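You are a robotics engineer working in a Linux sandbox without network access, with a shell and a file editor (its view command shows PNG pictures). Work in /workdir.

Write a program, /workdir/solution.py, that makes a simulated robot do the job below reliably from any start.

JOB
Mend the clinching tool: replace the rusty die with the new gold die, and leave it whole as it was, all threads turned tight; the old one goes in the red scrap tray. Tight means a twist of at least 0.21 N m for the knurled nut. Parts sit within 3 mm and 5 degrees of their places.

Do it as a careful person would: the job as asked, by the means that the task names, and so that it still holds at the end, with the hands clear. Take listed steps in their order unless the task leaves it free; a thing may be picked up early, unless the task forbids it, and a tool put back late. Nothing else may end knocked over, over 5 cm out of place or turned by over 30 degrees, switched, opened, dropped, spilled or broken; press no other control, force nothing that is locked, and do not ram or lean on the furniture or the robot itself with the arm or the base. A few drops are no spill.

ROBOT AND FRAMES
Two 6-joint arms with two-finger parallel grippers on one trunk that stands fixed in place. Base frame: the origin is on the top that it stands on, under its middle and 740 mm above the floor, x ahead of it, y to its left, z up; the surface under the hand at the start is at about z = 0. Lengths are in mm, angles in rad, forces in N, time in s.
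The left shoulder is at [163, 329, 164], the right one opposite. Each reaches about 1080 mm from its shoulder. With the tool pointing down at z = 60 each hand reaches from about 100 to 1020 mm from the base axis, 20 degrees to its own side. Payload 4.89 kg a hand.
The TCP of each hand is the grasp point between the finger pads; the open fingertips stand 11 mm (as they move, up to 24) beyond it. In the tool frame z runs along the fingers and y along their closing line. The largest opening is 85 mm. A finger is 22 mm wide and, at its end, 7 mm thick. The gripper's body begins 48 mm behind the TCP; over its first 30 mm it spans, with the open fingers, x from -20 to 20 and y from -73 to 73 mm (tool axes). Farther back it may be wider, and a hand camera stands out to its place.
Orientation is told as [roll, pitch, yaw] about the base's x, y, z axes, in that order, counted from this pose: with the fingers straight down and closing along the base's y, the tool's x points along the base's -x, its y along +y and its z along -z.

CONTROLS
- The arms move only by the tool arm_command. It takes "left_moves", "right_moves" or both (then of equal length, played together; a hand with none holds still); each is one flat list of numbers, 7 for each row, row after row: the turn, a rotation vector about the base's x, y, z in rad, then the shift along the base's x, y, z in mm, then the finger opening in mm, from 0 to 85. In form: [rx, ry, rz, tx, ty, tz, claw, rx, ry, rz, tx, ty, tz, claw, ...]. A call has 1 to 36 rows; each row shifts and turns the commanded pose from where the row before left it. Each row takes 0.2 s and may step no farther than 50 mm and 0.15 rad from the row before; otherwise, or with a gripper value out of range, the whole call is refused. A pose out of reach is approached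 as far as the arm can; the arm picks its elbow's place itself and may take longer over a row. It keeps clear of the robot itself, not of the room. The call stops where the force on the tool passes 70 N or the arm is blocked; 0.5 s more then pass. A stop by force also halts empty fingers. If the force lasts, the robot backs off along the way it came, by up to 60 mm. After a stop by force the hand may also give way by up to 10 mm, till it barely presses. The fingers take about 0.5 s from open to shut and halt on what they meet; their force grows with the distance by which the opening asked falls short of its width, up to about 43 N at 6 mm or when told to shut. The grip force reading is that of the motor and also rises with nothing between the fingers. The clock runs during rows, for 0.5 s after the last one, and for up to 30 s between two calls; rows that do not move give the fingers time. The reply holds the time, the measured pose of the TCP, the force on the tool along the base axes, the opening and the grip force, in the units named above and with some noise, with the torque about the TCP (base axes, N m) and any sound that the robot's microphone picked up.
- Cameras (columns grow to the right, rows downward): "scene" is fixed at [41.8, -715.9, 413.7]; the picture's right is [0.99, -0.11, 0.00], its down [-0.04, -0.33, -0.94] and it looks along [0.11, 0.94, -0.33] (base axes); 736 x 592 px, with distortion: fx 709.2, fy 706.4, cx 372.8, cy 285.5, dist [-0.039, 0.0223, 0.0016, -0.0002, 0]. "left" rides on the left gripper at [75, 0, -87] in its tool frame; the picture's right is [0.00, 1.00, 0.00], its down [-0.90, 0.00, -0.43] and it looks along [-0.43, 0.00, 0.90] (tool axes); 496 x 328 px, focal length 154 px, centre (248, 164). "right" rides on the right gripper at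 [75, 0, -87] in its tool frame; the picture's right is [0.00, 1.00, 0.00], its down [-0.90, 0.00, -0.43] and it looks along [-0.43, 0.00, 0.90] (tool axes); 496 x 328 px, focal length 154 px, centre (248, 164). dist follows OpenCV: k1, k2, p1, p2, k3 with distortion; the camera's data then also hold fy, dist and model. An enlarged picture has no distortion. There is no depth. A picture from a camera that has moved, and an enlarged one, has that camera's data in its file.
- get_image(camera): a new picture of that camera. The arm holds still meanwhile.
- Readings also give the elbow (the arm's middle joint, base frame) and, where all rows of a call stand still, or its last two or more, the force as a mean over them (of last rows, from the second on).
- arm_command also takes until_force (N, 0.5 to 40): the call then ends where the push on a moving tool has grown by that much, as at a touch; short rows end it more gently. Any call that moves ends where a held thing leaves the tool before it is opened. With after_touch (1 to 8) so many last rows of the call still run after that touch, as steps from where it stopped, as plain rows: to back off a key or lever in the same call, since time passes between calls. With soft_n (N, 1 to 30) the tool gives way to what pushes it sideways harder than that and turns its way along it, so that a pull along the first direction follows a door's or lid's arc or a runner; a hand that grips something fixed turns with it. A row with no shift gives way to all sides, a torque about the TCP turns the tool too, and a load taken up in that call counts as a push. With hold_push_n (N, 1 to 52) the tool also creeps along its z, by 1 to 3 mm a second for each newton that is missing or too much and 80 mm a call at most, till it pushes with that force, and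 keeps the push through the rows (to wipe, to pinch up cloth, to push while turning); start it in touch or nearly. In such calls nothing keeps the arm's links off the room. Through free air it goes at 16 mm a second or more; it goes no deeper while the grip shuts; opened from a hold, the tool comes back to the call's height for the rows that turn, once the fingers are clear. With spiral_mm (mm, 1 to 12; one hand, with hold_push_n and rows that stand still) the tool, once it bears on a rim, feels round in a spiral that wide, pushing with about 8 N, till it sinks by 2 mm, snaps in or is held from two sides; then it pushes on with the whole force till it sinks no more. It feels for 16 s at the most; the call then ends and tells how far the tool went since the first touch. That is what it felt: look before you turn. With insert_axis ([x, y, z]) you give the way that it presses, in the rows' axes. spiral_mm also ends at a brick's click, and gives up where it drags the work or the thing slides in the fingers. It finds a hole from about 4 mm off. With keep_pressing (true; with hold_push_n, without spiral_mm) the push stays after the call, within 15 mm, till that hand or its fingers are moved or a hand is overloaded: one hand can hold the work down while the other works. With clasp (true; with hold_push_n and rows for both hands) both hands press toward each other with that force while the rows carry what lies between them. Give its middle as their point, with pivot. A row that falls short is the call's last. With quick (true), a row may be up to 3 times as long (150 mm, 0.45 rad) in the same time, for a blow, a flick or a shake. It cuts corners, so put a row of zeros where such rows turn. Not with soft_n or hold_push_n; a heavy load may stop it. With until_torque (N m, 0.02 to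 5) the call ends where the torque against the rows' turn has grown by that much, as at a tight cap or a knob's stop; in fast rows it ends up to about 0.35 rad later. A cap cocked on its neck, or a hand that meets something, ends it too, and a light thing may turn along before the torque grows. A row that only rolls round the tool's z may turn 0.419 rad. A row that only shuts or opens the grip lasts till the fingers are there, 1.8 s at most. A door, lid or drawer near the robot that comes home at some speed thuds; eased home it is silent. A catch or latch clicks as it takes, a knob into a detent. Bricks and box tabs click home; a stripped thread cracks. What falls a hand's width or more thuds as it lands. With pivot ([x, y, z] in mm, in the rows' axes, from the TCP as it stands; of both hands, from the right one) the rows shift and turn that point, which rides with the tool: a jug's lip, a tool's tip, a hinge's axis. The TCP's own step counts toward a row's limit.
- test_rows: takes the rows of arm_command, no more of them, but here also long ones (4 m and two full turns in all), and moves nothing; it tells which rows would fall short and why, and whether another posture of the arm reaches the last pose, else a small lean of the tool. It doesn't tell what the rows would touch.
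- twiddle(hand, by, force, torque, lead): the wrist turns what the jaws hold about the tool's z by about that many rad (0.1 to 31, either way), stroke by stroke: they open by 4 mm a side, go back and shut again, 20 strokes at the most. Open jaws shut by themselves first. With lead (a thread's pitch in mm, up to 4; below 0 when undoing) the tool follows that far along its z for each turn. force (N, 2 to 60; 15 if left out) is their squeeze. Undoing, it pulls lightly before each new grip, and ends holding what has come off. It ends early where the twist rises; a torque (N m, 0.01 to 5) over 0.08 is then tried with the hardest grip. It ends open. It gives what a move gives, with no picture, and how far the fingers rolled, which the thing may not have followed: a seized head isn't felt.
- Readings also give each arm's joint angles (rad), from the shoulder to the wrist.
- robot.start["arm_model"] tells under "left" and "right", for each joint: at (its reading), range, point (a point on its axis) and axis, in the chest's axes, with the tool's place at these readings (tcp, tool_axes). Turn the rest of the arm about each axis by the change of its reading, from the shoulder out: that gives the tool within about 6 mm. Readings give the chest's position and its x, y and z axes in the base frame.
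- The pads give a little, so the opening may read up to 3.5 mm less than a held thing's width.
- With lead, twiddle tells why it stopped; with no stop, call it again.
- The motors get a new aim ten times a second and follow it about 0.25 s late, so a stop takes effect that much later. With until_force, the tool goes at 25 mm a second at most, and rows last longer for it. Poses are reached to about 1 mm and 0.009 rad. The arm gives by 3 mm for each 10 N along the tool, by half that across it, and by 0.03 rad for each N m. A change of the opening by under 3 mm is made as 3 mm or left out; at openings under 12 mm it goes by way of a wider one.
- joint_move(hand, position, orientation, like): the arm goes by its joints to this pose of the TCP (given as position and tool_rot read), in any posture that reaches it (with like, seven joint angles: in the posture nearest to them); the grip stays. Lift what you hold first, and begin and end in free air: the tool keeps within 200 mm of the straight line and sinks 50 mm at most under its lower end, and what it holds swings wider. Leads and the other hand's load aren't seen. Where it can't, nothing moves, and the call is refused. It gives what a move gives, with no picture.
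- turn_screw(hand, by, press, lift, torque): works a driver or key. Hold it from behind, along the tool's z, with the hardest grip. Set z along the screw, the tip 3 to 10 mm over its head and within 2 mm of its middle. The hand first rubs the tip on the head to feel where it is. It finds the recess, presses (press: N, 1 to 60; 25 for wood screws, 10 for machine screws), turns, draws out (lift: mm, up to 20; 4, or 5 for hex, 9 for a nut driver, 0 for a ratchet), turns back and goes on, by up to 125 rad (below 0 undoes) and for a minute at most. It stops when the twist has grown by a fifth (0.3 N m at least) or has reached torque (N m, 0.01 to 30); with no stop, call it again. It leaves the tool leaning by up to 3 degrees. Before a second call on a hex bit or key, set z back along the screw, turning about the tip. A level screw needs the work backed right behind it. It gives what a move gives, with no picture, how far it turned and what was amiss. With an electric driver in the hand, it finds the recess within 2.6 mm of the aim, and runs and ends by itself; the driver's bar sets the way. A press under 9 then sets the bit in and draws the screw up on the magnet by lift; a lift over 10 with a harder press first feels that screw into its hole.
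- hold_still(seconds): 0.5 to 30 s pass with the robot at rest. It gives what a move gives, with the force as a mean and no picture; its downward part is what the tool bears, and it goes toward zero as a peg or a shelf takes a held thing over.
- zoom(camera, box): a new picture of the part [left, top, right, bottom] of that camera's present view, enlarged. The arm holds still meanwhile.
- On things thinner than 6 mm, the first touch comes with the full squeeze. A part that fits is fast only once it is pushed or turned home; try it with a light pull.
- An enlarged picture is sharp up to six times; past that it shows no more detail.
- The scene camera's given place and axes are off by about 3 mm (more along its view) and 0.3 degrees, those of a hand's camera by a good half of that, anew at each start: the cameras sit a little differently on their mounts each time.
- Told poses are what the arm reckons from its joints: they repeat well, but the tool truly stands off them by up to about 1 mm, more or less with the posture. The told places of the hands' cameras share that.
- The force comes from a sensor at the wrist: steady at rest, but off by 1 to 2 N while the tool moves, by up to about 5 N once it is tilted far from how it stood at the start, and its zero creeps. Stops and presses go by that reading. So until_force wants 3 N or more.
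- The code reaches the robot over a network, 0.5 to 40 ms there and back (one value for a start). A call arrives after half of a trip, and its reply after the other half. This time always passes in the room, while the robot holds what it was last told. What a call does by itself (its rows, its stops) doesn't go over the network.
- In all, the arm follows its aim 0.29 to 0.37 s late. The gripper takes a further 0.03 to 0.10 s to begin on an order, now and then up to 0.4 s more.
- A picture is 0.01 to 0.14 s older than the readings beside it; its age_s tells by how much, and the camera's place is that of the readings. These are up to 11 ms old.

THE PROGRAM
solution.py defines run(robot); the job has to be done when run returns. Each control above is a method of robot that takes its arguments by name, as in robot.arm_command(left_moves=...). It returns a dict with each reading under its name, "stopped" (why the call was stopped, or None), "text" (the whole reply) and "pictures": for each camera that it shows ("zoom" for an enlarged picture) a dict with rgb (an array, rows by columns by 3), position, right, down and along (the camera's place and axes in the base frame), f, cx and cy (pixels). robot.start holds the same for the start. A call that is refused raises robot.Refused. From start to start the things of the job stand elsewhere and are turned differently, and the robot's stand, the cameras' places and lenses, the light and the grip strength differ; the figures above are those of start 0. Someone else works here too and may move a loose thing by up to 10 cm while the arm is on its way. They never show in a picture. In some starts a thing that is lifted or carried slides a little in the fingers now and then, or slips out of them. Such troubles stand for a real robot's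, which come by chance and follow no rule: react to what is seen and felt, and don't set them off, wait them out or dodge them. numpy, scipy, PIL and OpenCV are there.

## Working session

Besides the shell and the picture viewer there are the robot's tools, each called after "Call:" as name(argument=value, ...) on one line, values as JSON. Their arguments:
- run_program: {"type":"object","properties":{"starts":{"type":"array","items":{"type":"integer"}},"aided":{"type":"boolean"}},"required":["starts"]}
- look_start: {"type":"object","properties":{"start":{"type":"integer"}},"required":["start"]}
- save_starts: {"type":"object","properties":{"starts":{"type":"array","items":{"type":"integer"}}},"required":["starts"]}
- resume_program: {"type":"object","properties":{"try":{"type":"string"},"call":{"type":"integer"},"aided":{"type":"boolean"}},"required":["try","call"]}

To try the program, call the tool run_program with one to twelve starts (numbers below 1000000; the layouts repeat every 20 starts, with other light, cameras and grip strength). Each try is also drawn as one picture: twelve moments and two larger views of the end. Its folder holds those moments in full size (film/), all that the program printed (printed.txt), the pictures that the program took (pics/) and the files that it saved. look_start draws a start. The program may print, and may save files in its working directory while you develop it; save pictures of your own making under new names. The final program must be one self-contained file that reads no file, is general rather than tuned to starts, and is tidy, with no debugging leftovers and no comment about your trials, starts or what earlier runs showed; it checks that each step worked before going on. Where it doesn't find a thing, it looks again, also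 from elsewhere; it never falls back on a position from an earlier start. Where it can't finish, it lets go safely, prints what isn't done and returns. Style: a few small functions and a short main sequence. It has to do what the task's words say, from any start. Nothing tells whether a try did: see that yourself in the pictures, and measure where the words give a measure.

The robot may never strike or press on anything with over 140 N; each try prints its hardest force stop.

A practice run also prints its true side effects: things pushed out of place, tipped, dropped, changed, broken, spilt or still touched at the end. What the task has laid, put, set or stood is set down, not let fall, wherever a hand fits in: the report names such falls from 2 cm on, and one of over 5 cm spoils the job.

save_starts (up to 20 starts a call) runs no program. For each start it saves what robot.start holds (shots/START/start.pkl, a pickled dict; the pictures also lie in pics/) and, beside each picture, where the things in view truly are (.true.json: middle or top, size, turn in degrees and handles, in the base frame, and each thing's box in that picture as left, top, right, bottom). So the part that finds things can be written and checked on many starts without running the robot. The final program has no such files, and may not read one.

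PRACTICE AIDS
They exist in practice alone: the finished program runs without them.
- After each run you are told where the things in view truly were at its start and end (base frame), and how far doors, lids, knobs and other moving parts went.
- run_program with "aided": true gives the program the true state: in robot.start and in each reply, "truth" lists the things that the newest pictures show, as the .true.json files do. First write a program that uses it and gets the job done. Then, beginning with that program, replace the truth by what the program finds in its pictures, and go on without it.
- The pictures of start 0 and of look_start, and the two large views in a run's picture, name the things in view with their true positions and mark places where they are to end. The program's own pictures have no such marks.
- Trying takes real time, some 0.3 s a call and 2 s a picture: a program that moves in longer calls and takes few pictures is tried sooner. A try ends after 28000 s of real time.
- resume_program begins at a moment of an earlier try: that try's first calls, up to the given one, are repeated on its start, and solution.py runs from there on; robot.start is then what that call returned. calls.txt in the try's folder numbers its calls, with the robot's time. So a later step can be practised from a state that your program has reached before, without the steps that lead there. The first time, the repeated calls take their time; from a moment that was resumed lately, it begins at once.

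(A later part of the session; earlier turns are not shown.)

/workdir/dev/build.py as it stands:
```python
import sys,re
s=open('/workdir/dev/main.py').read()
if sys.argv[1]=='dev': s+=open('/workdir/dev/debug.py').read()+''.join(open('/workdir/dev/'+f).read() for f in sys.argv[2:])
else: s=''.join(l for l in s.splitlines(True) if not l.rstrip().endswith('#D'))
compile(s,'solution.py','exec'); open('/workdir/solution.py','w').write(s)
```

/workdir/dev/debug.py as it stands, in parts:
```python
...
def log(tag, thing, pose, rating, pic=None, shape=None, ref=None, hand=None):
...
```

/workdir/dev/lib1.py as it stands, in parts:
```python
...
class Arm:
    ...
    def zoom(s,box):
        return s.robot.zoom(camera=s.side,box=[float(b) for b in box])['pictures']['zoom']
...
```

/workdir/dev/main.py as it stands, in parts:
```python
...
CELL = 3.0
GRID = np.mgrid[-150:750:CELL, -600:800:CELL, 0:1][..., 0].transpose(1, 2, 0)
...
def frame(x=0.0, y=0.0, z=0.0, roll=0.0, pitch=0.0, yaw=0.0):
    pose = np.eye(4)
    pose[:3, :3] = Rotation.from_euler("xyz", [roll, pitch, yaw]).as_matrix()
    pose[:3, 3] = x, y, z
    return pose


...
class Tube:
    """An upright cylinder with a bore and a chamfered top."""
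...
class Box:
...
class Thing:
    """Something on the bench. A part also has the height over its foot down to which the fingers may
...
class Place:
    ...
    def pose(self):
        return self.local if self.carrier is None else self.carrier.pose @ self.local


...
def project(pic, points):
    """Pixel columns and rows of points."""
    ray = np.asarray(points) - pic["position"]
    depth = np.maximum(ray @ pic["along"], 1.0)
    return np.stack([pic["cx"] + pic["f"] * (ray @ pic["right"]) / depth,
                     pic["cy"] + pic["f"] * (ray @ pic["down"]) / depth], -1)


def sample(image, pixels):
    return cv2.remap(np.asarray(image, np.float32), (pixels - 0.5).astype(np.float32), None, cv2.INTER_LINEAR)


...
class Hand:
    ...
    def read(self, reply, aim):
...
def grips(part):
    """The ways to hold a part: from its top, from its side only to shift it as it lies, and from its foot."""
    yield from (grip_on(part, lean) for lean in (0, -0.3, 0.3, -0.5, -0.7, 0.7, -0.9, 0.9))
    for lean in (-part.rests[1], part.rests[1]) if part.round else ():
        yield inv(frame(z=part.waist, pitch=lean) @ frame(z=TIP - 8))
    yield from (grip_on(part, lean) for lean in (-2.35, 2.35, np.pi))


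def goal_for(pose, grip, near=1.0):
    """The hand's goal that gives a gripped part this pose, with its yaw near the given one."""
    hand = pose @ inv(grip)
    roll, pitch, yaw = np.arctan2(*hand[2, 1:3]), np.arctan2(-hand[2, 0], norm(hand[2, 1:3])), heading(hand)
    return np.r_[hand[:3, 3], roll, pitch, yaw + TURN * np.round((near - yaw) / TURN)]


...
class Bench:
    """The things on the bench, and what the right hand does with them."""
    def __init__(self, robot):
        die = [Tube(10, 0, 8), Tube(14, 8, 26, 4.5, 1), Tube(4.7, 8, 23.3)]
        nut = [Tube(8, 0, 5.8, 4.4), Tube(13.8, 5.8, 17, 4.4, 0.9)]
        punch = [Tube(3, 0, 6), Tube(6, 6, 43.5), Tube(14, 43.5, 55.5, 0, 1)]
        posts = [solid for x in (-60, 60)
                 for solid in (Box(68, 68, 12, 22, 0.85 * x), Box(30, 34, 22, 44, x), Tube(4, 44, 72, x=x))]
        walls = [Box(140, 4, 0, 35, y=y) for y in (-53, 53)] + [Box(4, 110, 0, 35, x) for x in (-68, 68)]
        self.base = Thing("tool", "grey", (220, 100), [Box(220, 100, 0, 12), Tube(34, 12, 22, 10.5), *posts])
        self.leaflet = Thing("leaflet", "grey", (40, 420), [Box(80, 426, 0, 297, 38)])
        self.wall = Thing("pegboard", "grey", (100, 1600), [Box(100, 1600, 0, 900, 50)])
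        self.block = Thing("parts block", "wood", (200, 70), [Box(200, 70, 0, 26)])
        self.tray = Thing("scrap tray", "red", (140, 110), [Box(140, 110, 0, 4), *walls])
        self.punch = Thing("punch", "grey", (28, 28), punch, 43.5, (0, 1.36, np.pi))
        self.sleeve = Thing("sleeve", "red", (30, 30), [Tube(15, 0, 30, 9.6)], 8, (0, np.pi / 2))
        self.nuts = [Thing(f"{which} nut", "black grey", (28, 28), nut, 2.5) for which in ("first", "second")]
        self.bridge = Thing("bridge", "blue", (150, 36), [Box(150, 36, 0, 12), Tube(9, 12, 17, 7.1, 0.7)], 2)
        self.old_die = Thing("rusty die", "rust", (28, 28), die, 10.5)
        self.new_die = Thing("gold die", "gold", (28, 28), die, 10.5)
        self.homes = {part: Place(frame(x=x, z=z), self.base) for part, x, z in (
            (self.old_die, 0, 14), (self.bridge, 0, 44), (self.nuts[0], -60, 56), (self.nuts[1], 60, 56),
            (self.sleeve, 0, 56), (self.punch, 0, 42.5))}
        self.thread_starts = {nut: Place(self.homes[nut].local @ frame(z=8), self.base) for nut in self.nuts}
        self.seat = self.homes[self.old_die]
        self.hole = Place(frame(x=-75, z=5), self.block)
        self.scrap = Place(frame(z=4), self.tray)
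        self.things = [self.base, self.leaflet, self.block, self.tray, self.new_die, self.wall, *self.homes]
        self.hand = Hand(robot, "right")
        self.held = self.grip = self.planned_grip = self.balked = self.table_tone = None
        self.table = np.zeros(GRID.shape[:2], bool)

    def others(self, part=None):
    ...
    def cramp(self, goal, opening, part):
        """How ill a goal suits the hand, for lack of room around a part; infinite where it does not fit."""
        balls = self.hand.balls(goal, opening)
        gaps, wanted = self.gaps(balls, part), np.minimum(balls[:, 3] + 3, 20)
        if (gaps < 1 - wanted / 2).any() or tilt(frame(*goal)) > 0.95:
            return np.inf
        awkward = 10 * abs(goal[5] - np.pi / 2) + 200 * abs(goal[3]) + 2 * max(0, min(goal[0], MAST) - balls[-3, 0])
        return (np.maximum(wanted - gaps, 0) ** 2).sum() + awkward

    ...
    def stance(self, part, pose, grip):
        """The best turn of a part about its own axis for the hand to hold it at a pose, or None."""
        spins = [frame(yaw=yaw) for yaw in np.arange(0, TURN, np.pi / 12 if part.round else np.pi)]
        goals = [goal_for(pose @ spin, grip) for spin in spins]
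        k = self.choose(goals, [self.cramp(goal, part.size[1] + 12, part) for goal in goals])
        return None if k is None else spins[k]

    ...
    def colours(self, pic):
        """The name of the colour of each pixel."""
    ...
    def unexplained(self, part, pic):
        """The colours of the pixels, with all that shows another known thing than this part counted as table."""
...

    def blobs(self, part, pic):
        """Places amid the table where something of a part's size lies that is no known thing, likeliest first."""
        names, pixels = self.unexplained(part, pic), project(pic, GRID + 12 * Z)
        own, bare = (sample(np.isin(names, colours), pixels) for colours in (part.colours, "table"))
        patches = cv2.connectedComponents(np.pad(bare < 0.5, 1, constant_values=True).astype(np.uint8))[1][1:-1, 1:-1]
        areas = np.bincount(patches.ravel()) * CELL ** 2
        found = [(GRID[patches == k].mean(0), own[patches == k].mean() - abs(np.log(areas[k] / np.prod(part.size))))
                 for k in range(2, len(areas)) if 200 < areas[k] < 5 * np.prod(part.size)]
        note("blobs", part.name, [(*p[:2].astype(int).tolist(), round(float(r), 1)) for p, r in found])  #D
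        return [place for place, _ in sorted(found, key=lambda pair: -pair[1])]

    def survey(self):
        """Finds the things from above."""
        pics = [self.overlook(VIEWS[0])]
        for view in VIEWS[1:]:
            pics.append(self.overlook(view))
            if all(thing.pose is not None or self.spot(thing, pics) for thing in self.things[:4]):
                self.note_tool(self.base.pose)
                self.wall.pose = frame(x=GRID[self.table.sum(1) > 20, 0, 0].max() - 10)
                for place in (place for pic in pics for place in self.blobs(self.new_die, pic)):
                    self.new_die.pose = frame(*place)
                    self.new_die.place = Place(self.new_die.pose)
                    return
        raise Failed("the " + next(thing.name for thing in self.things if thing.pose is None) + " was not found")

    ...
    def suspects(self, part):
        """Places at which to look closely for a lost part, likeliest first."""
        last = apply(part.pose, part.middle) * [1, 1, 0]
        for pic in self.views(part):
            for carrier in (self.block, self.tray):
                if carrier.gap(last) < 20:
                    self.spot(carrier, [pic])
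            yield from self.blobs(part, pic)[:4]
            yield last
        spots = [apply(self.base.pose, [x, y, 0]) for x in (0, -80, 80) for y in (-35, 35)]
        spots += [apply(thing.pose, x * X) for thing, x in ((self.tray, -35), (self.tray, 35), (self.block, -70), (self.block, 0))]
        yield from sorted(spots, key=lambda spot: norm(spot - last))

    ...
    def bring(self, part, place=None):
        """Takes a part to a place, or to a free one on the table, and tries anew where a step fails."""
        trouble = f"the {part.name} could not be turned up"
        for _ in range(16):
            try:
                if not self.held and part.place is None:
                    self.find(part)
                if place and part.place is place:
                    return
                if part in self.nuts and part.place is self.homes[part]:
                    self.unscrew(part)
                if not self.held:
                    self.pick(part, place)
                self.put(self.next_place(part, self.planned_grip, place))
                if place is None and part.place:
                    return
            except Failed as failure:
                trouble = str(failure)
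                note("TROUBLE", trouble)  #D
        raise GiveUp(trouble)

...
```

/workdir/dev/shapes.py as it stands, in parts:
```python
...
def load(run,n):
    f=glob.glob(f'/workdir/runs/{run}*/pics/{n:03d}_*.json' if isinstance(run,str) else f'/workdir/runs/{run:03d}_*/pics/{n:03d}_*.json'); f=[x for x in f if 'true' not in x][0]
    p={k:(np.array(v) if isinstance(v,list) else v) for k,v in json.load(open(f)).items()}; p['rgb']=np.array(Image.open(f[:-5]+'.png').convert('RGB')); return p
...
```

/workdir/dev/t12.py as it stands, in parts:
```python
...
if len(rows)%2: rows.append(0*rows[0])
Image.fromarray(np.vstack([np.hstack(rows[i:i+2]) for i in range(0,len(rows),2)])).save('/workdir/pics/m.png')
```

View /workdir/runs/028_start100/pics/000_scene.png

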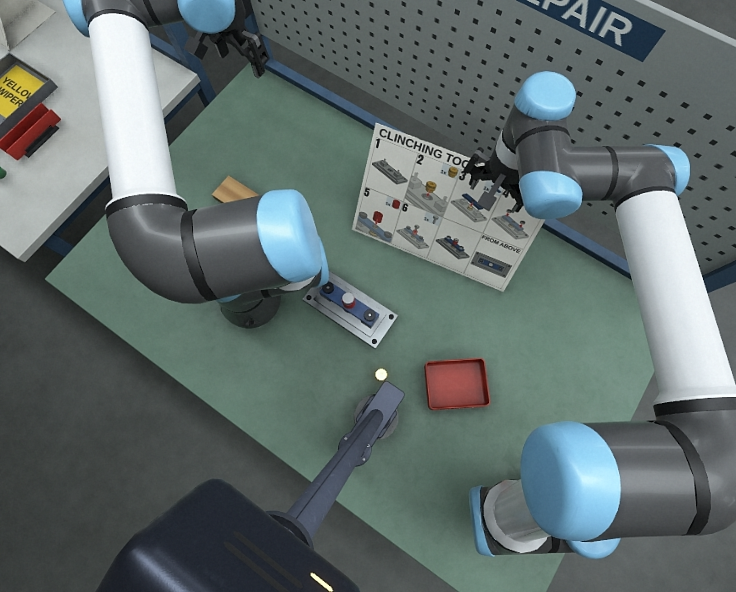

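```bash
cd /workdir && python3 - <<'E'
import json,glob
seen={}
for f in sorted(glob.glob('runs/*/pics/000_scene.json'))+glob.glob('start0/pics/000_scene.json')+glob.glob('shots/*/pics/*scene.json'):
    d=json.load(open(f)); k=tuple(round(v/150) for v in d['position'])
    seen.setdefault(k,[]).append((f,d['position']))
for k,v in seen.items(): print(k,len(v),v[-1])
E
```

```text
(1, -7, 5) 4 ('shots/1/pics/000_scene.json', [96.6, -1056.6, 810.4])
(-1, 1, 7) 2 ('shots/9/pics/000_scene.json', [-95.9, 85.8, 1071.0])
(-3, -4, 4) 2 ('shots/10/pics/000_scene.json', [-431.5, -565.1, 661.2])
(0, 6, 4) 2 ('shots/3/pics/000_scene.json', [7.8, 854.5, 650.6])
(0, -5, 3) 3 ('shots/0/pics/000_scene.json', [41.8, -715.9, 413.7])
(0, 5, 3) 2 ('runs/014_start22/pics/000_scene.json', [-69.2, 709.7, 471.7])
(0, -1, 7) 4 ('shots/4/pics/000_scene.json', [-26.1, -136.6, 1090.9])
(0, 0, 7) 7 ('shots/7/pics/000_scene.json', [1.7, -21.0, 1051.9])
(-1, 0, 6) 18 ('shots/19/pics/000_scene.json', [-101.7, -19.1, 842.6])
(-1, -1, 7) 2 ('runs/014_start33/pics/000_scene.json', [-102.7, -165.6, 1034.0])
(0, -5, 4) 3 ('runs/026_start94/pics/000_scene.json', [-17.4, -729.6, 655.9])
(-1, -7, 5) 2 ('runs/015_start21/pics/000_scene.json', [-106.6, -1008.0, 765.5])
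(0, -4, 4) 2 ('runs/014_start25/pics/000_scene.json', [-22.6, -638.4, 667.2])
(-2, -3, 8) 2 ('runs/016_start20/pics/000_scene.json', [-312.2, -505.7, 1218.8])
(0, 1, 7) 2 ('shots/17/pics/000_scene.json', [-60.1, 85.0, 1112.4])
(1, 7, 6) 1 ('runs/015_start24/pics/000_scene.json', [99.8, 1051.3, 854.2])
(0, -3, 6) 1 ('runs/015_start27/pics/000_scene.json', [24.4, -399.8, 907.6])
(-1, -1, 9) 2 ('runs/019_start60/pics/000_scene.json', [-136.0, -169.6, 1410.4])
(-1, 0, 7) 6 ('shots/11/pics/000_scene.json', [-102.4, 16.4, 1039.7])
(-1, -1, 10) 3 ('runs/026_start40/pics/000_scene.json', [-185.7, -160.8, 1436.8])
(0, 0, 6) 4 ('runs/025_start81/pics/000_scene.json', [33.2, -29.3, 963.8])
(0, -5, 5) 3 ('runs/022_start91/pics/000_scene.json', [-16.7, -806.8, 712.4])
(-4, -6, 5) 1 ('runs/017_start52/pics/000_scene.json', [-549.6, -827.3, 706.7])
(-1, -4, 9) 1 ('runs/017_start55/pics/000_scene.json', [-221.4, -563.2, 1307.1])
(-6, -3, 3) 1 ('runs/017_start56/pics/000_scene.json', [-858.2, -520.9, 422.5])
(-1, 0, 10) 1 ('runs/017_start57/pics/000_scene.json', [-129.3, -16.4, 1457.9])
(1, -5, 5) 1 ('runs/017_start58/pics/000_scene.json', [124.5, -786.7, 711.4])
(0, -3, 7) 1 ('runs/019_start72/pics/000_scene.json', [-46.7, -451.8, 981.7])
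(-2, -2, 5) 2 ('runs/028_start116/pics/000_scene.json', [-271.9, -354.0, 819.3])
(-1, 7, 7) 1 ('runs/019_start77/pics/000_scene.json', [-190.9, 1014.6, 1005.6])
(1, -4, 3) 3 ('runs/025_start80/pics/000_scene.json', [87.2, -656.2, 442.1])
(0, 5, 4) 1 ('runs/020_start83/pics/000_scene.json', [-2.6, 794.8, 660.7])
(1, 5, 5) 1 ('runs/020_start84/pics/000_scene.json', [92.1, 703.6, 720.0])
(0, 5, 5) 4 ('runs/025_start86/pics/000_scene.json', [-29.6, 743.1, 697.0])
(1, -3, 6) 3 ('runs/025_start87/pics/000_scene.json', [85.7, -412.7, 954.2])
(-2, -2, 7) 3 ('runs/025_start90/pics/000_scene.json', [-289.6, -346.7, 1024.9])
(1, -6, 3) 1 ('runs/021_start61/pics/000_scene.json', [95.0, -834.3, 397.6])
(0, -6, 3) 1 ('runs/021_start62/pics/000_scene.json', [-17.5, -895.7, 509.9])
(0, -2, 6) 3 ('shots/6/pics/000_scene.json', [-23.5, -311.1, 900.1])
(-4, -1, 3) 1 ('runs/026_start96/pics/000_scene.json', [-618.5, -222.0, 513.1])
(1, -5, 4) 1 ('runs/026_start98/pics/000_scene.json', [142.2, -777.1, 665.2])
(0, 4, 4) 1 ('runs/026_start99/pics/000_scene.json', [17.3, 671.4, 544.6])
(-1, 5, 5) 1 ('runs/028_start105/pics/000_scene.json', [-102.5, 792.9, 732.8])
(0, -1, 9) 1 ('runs/028_start106/pics/000_scene.json', [-69.4, -165.3, 1347.5])
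(1, -4, 4) 1 ('runs/028_start108/pics/000_scene.json', [174.5, -647.1, 652.6])
(-2, 1, 10) 1 ('runs/028_start110/pics/000_scene.json', [-310.7, 112.6, 1439.6])
(-2, 2, 5) 1 ('runs/028_start113/pics/000_scene.json', [-333.9, 239.4, 755.8])
(1, -7, 3) 1 ('shots/8/pics/000_scene.json', [175.1, -1081.1, 444.3])
(-1, -3, 8) 1 ('shots/5/pics/000_scene.json', [-199.0, -522.7, 1224.1])
(-2, 2, 6) 1 ('shots/13/pics/000_scene.json', [-260.1, 284.1, 849.4])
(-1, -5, 5) 1 ('shots/14/pics/000_scene.json', [-94.8, -681.5, 739.9])
(0, -7, 6) 1 ('shots/18/pics/000_scene.json', [13.1, -996.9, 917.3])
(-2, 4, 6) 1 ('shots/15/pics/000_scene.json', [-340.3, 601.9, 851.4])
(-1, -5, 3) 1 ('shots/12/pics/000_scene.json', [-82.1, -790.1, 509.8])
(-2, -1, 7) 1 ('shots/16/pics/000_scene.json', [-243.7, -133.8, 975.9])
```

View /workdir/start0/pics/000_scene.png

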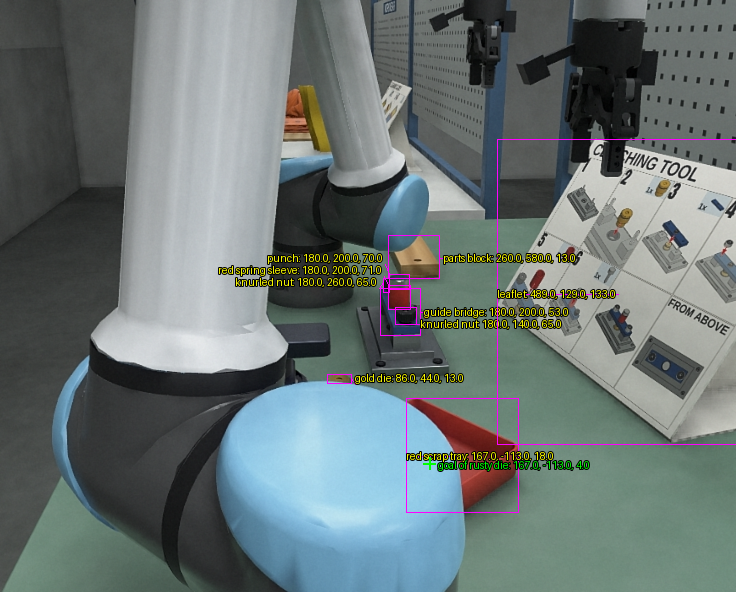

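```bash
cd /workdir && cat > dev/t18.py <<'E'
import json,sys,cv2,numpy as np
ims=[]
for f in sys.argv[1:]:
    d=json.load(open(f+'.json')); im=cv2.imread(f+'.png')
    R=np.array([d['right'],d['down'],d['along']]); p=np.array(d['position'])
    K=np.array([[d['f'],0,d['cx']],[0,d.get('fy',d['f']),d['cy']],[0,0,1]])
    x,z=np.meshgrid(np.arange(-250,200,1.),np.arange(450,-30,-1.))
    P=np.stack([x,0*x,z],-1).reshape(-1,3)
    uv=cv2.projectPoints((P-p)@R.T,np.zeros(3),np.zeros(3),K,np.array(d.get('dist',[0,0,0,0,0]),float))[0].reshape(*x.shape,2).astype(np.float32)
    o=cv2.remap(im,uv,None,cv2.INTER_CUBIC); o=(255*(o/255.)**0.6).astype(np.uint8)
    for gx in range(-250,200,50): cv2.line(o,(gx+250,0),(gx+250,480),(0,255,255) if gx==0 else (0,120,0),1)
    for gz in range(0,450,50): cv2.line(o,(0,450-gz),(450,450-gz),(0,255,255) if gz==0 else (0,120,0),1)
    cv2.putText(o,f[:22],(4,14),0,.5,(255,255,0),1)
    ims.append(o)
while len(ims)%3: ims.append(ims[0]*0)
cv2.imwrite('pics/m.png',np.vstack([np.hstack(ims[i:i+3]) for i in range(0,len(ims),3)]))
E
python3 dev/t18.py runs/014_start22/pics/000_scene runs/021_start62/pics/000_scene runs/021_start61/pics/000_scene shots/8/pics/000_scene shots/12/pics/000_scene runs/026_start99/pics/000_scene
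```

```text
(no output)
```

View /workdir/pics/m.png

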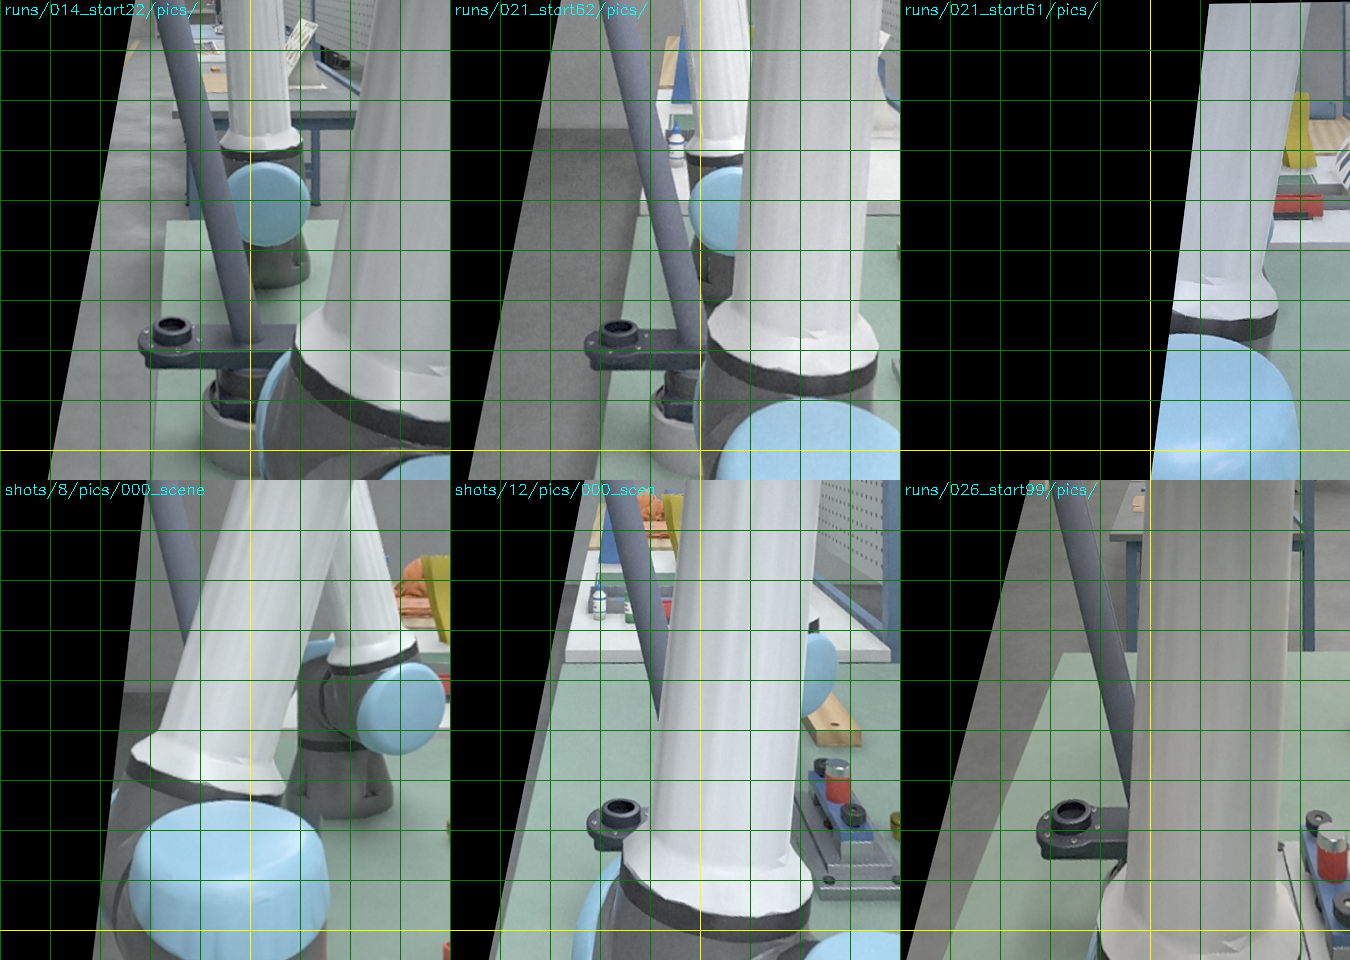

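```bash
cd /workdir && cat > dev/t19.py <<'E'
import json,sys,cv2,numpy as np
ims=[]
for f in sys.argv[2:]:
    d=json.load(open(f+'.json')); im=cv2.imread(f+'.png')
    R=np.array([d['right'],d['down'],d['along']]); p=np.array(d['position'])
    K=np.array([[d['f'],0,d['cx']],[0,d.get('fy',d['f']),d['cy']],[0,0,1]])
    y,x=np.meshgrid(np.arange(110,-110,-.5),np.arange(140,-120,-.5))
    P=np.stack([x,y,0*x+float(sys.argv[1])],-1).reshape(-1,3)
    uv=cv2.projectPoints((P-p)@R.T,np.zeros(3),np.zeros(3),K,np.array(d.get('dist',[0,0,0,0,0]),float))[0].reshape(*x.shape,2).astype(np.float32)
    o=cv2.remap(im,uv,None,cv2.INTER_CUBIC); o=(255*(o/255.)**0.6).astype(np.uint8)
    for g in range(-100,140,20): cv2.line(o,(0,2*(140-g)),(440,2*(140-g)),(0,255,255) if g==0 else (0,120,0),1)
    for g in range(-100,110,20): cv2.line(o,(2*(110-g),0),(2*(110-g),520),(0,255,255) if g==0 else (0,120,0),1)
    cv2.putText(o,str(p.round()),(4,14),0,.5,(255,255,0),1)
    ims.append(o)
while len(ims)%3: ims.append(ims[0]*0)
cv2.imwrite('pics/m.png',np.vstack([np.hstack(ims[i:i+3]) for i in range(0,len(ims),3)]))
E
python3 dev/t19.py 112 runs/028_start100/pics/005_zoom runs/028_start100/pics/009_zoom runs/028_start100/pics/000_scene; grep -h "pick gold die\|gripped\|lifted" runs/019_start60/log.txt | grep -A2 "pick gold" | cut -c1-200
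```

```text
[325s #215] pick gold die lean 0.0 at [83.36 42.49 61.35  0.    0.    1.57]
[329s #219] gripped at [84.6 42.7 34.2] yaw 1.58 off [-0.5 -0.4  0.2] w 28.1 F [-0.6 -0.4  1.3] T 0.02 
[330s #220] lifted at [84.8 42.8 46.3] yaw 1.58  w 28.1 F [-0.5 -0.6 -1.6] T -0.01 
```

View /workdir/pics/m.png

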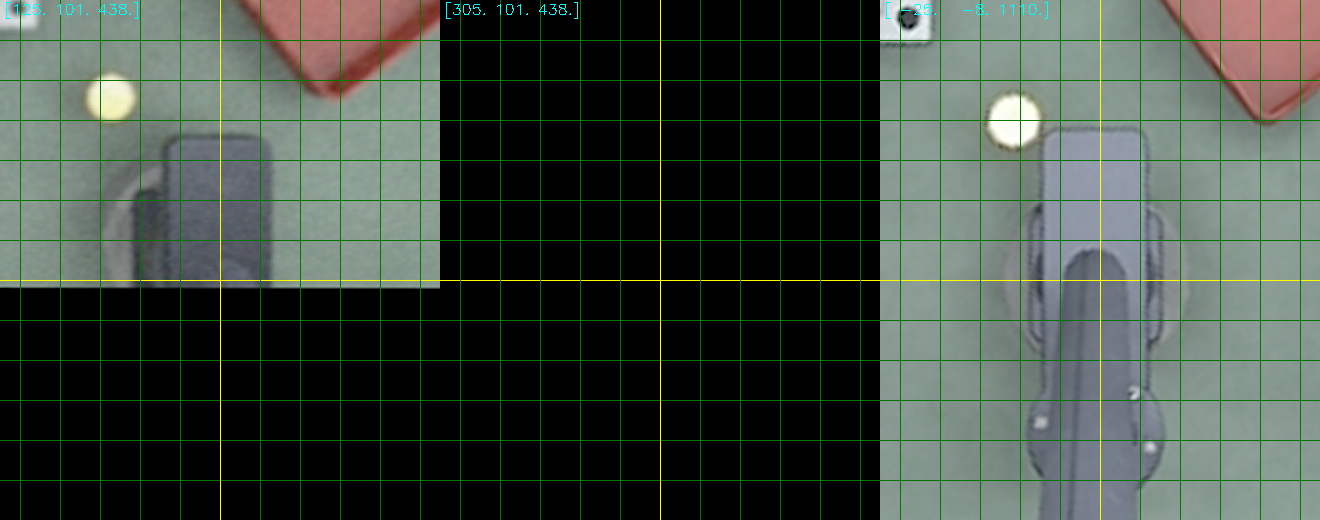

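```bash
cd /workdir && python3 - <<'E'
s=open('dev/main.py').read()
def rep(a,b):
    global s
    assert s.count(a)==1,(s.count(a),a)
    s=s.replace(a,b)
rep('''        self.block = Thing("parts block"''','''        self.mast = Thing("robot's mast", "grey", (190, 104), [Tube(52, 0, 50), Tube(40, 50, 88), Box(190, 54, 88, 114, -20)])
        self.mast.pose = frame()
        self.block = Thing("parts block"''')
rep("self.new_die, self.wall, *self.homes]","self.new_die, self.wall, self.mast, *self.homes]")
rep('''self.balked = self.table_tone = None
''','''self.balked = self.table_tone = None
        self.liked_yaw = np.pi / 2
''')
rep("awkward = 10 * abs(goal[5] - np.pi / 2) +","awkward = 10 * abs(goal[5] - self.liked_yaw) +")
rep('''        for _ in range(16):
            try:
''','''        for aside in (0, 0, 1.5, -1.5) * 4:
            self.liked_yaw = np.pi / 2 + aside
            try:
''')
rep('''    def blobs(self, part, pic):
        """Places amid the table where something of a part's size lies that is no known thing, likeliest first."""
        names, pixels = self.unexplained(part, pic), project(pic, GRID + 12 * Z)
        own, bare = (sample(np.isin(names, colours), pixels) for colours in (part.colours, "table"))
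        patches = cv2.connectedComponents(np.pad(bare < 0.5, 1, constant_values=True).astype(np.uint8))[1][1:-1, 1:-1]
        areas = np.bincount(patches.ravel()) * CELL ** 2
        found = [(GRID[patches == k].mean(0), own[patches == k].mean() - abs(np.log(areas[k] / np.prod(part.size))))
                 for k in range(2, len(areas)) if 200 < areas[k] < 5 * np.prod(part.size)]
''','''    def blobs(self, part, pics):
        """Places amid the table where something of a part's size lies that is no known thing, likeliest first."""
        found, size = [], np.prod(part.size)
        for pic in pics:
            names, pixels = self.unexplained(part, pic), project(pic, GRID + 12 * Z)
            own, bare = (sample(np.isin(names, colours), pixels) for colours in (part.colours, "table"))
            patches = cv2.connectedComponents(np.pad(bare < 0.5, 1, constant_values=True).astype(np.uint8))[1][1:-1, 1:-1]
            areas = np.bincount(patches.ravel()) * CELL ** 2
            found += [(GRID[patches == k].mean(0), own[patches == k].mean() - abs(np.log(areas[k] / size)))
                      for k in range(2, len(areas)) if 200 < areas[k] < 5 * size]
''')
rep("for place in (place for pic in pics for place in self.blobs(self.new_die, pic)):","for place in self.blobs(self.new_die, pics):")
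rep("yield from self.blobs(part, pic)[:4]","yield from self.blobs(part, [pic])[:4]")
open('dev/main.py','w').write(s)
E
cat dev/t11.py | head -50; cat dev/t13.py | head -40
```

```text
# blobs on all wide pictures of a run, with the poses of the next dump
import main as M, pickle, sys, json, glob, numpy as np, os
from main import *
from PIL import Image
np.set_printoptions(precision=0,suppress=True)
N={'bridge': 'guide bridge', 'sleeve': 'red spring sleeve', 'first nut': 'knurled nut', 'second nut': 'knurled nut'}
class R: pass
r=R(); r.start=pickle.load(open('/workdir/shots/0/start.pkl','rb'))
for run in sys.argv[1:]:
    b=Bench(r); d='/workdir/runs/'+run
    calls=[int(l.split()[0]) for l in open(d+'/calls.txt') if l.split()[-1]=='zoom']
    fs=sorted(glob.glob(f'{d}/pics/*zoom.json'),key=lambda f:int(f.split('/')[-1].split('_')[0]))
    E=sorted(glob.glob(d+'/e*.pkl')); k=0; seen=set()
    for c,f in zip(calls,fs):
        j=json.load(open(f))
        if not(j['f']<160 and j['position'][2]>300): continue
        p=dict(j,rgb=np.array(Image.open(f[:-4]+'png').convert('RGB'))); k+=1
        p={a:np.array(v) if isinstance(v,list) else v for a,v in p.items()}
        b.table |= sample(b.colours(p) == "table", project(p, GRID)) > 0.5
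        if k==2: b.wall.pose = frame(x=GRID[b.table.sum(1) > 20, 0, 0].max() - 10); print(run,'wall',b.wall.pose[0,3])
        nx=[e for e in E if int(e[-8:-4])>=c]
        if k<=2 or not nx: continue
        e=pickle.load(open(nx[0],'rb'))
        for t in b.things:
            t.pose=e['poses'].get(t.name,t.pose)
        part=[t for t in b.things if t.name==e['name']][0]
        out=[]; M.note=lambda *a: out.append(a[2])
        b.blobs(part,p)
        tr=[t['centre'] for t in e['truth'] if t['name']==N.get(part.name,part.name)]
        key=(part.name,str(tr),tuple(np.round(p['position'],-2)))
        if key in seen: continue
        seen.add(key)
        print(' ',c,part.name,out[0],'true',[tuple(map(int,t)) for t in tr])
# leaflet accuracy on the first two wide pictures of runs
import main as M, pickle, sys, json, glob, numpy as np, re, time
from main import *
from PIL import Image
np.set_printoptions(precision=1,suppress=True)
class R: pass
r=R(); r.start=pickle.load(open('/workdir/shots/0/start.pkl','rb'))
M.log=lambda *a,**k: out.append(a[3])
seen=set()
for d in sorted(glob.glob('/workdir/runs/0[12]*_start*'))[::-1]:
    try: L=[l for l in open(d+'/log.txt') if 'spot leaflet' in l]
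    except: continue
    m=L and re.search(r'\(\[([-\d.]+), ([-\d.]+)\], [-\d.]+, ([-\d.]+)',L[0])
    s=int(d.split('start')[1])
    if not m or s in seen: continue
    seen.add(s); x,y,t=map(float,m.groups())
    W=[]
    for f in sorted(glob.glob(f'{d}/pics/*zoom.json'),key=lambda f:int(f.split('/')[-1].split('_')[0]))[:2]:
        j=json.load(open(f)); W.append(dict({k:np.array(v) if isinstance(v,list) else v for k,v in j.items()},rgb=np.array(Image.open(f[:-4]+'png').convert('RGB'))))
    b=Bench(r); b.colours(W[0]); out=[]; t0=time.time(); b.spot(b.leaflet,W)
    p=b.leaflet.pose; T=frame(x,y,yaw=np.radians(t+90))
    print(s, s%20, (x,y,t+90), 'foot', apply(inv(T),p[:3,3])[:2], 'dyaw %.1f'%(np.degrees(heading(p))-t-90), np.round(out,2).tolist(), '%.1fs'%(time.time()-t0))
```

```bash
cd /workdir/dev && cat > t20.py <<'E'
# offline survey on the first wide pictures of runs
import main as M, pickle, sys, json, glob, numpy as np, re, time
from main import *
from PIL import Image
np.set_printoptions(precision=2,suppress=True)
class R: pass
r=R(); r.start=pickle.load(open('/workdir/shots/0/start.pkl','rb'))
M.log=lambda *a,**k: 0
for d in sorted(glob.glob('/workdir/runs/'+sys.argv[1]+'_start*')):
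    L=[l for l in open(d+'/log.txt') if 'blobs gold' in l]
    W=[]
    for f in sorted(glob.glob(f'{d}/pics/*zoom.json'),key=lambda f:int(f.split('/')[-1].split('_')[0]))[:6]:
        j=json.load(open(f))
        if j['f']>160: break
        W.append(dict({k:np.array(v) if isinstance(v,list) else v for k,v in j.items()},rgb=np.array(Image.open(f[:-4]+'png').convert('RGB'))))
    b=Bench(r); out=[]; M.note=lambda *a: out.append(a[2])
    def overlook(v):
        p=W.pop(0); b.table |= sample(b.colours(p) == "table", project(p, GRID)) > 0.5; return p
    b.overlook=overlook; b.hand.reaches=lambda *a: True
    try: b.survey()
    except IndexError: print(d[-12:],'more pics',out); continue
    for g in grips(b.new_die):
        sp=b.stance(b.new_die,b.new_die.pose,g)
        if sp is not None: break
    print(d[-12:],out,'was',L[0].split('die')[1].strip(),goal_for(b.new_die.pose@sp,g))
E
python3 t20.py '02[5-8]' 2>&1 | cut -c1-220
```

```text
/025_start80 [[(84, 44, -0.0)]] was [(84, 44, -0.0)] [85.6  47.71 36.2   0.   -0.3  -1.83]
/025_start81 [[(395, 73, 0.5), (393, 73, -0.0)]] was [(395, 73, 0.5)] [395.1   73.33  34.     0.    -0.     1.57]
/025_start85 [[(370, 277, 0.5), (366, 277, 0.3)]] was [(370, 277, 0.5)] [370.19 277.09  34.     0.    -0.     1.05]
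/025_start86 [[(423, 175, 0.3), (420, 175, 0.4)]] was [(421, 174, 0.5)] [420.88 175.6   34.     0.    -0.     0.79]
/025_start87 [[(312, 302, 0.6), (310, 304, 0.0)]] was [(312, 302, 0.6)] [312.03 302.9   34.     0.    -0.     1.57]
/025_start90 [[(11, 281, 0.7), (586, 640, -1.3)]] was [(11, 281, 0.7)] [ 11.46 281.09  34.     0.    -0.     1.57]
/026_start40 [[(85, 44, -0.0)]] was [(85, 44, -0.0)] [86.37 48.57 36.2   0.   -0.3  -1.83]
/026_start50 [[(16, 278, 0.6)]] was [(16, 278, 0.6)] [ 16.39 278.48  34.     0.    -0.     1.57]
/026_start92 [[(264, 167, 0.5), (258, 167, -0.1)]] was [(264, 167, 0.5)] [264.36 167.32  34.     0.    -0.     2.62]
/026_start93 [[(204, 143, 0.5), (200, 144, 0.6)]] was [(204, 143, 0.5)] [200.56 144.12  34.     0.    -0.     1.57]
/026_start94 [[(292, 244, 0.6), (287, 247, -0.1)]] was [(292, 244, 0.6)] [292.67 244.81  34.     0.    -0.     1.57]
/026_start95 [[(104, 108, -0.1)]] was [(104, 108, -0.1)] [104.73 108.3   34.     0.    -0.     1.83]
/026_start96 [[(223, 328, 0.4), (221, 329, 0.5)]] was [(223, 328, 0.4)] [221.42 329.42  34.     0.    -0.     1.57]
/026_start97 [[(187, 238, -0.1), (183, 239, 0.7)]] was [(187, 238, -0.1)] [183.13 239.07  34.     0.    -0.     1.57]
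/026_start98 [[(146, 270, 0.4)]] was [(146, 270, 0.4)] [146.72 270.71  34.     0.    -0.     1.57]
/026_start99 [[(193, 174, 0.4), (187, 174, 0.6)]] was [(193, 174, 0.4)] [187.84 174.22  34.     0.    -0.     1.57]
Traceback (most recent call last):
  File "/workdir/dev/t20.py", line 10, in <module>
    L=[l for l in open(d+'/log.txt') if 'blobs gold' in l]
                  ~~~~^^^^^^^^^^^^^^
FileNotFoundError: [Errno 2] No such file or directory: '/workdir/runs/027_start93/log.txt'
```

```bash
cd /workdir && python3 dev/build.py dev
```

```text
(no output)
```

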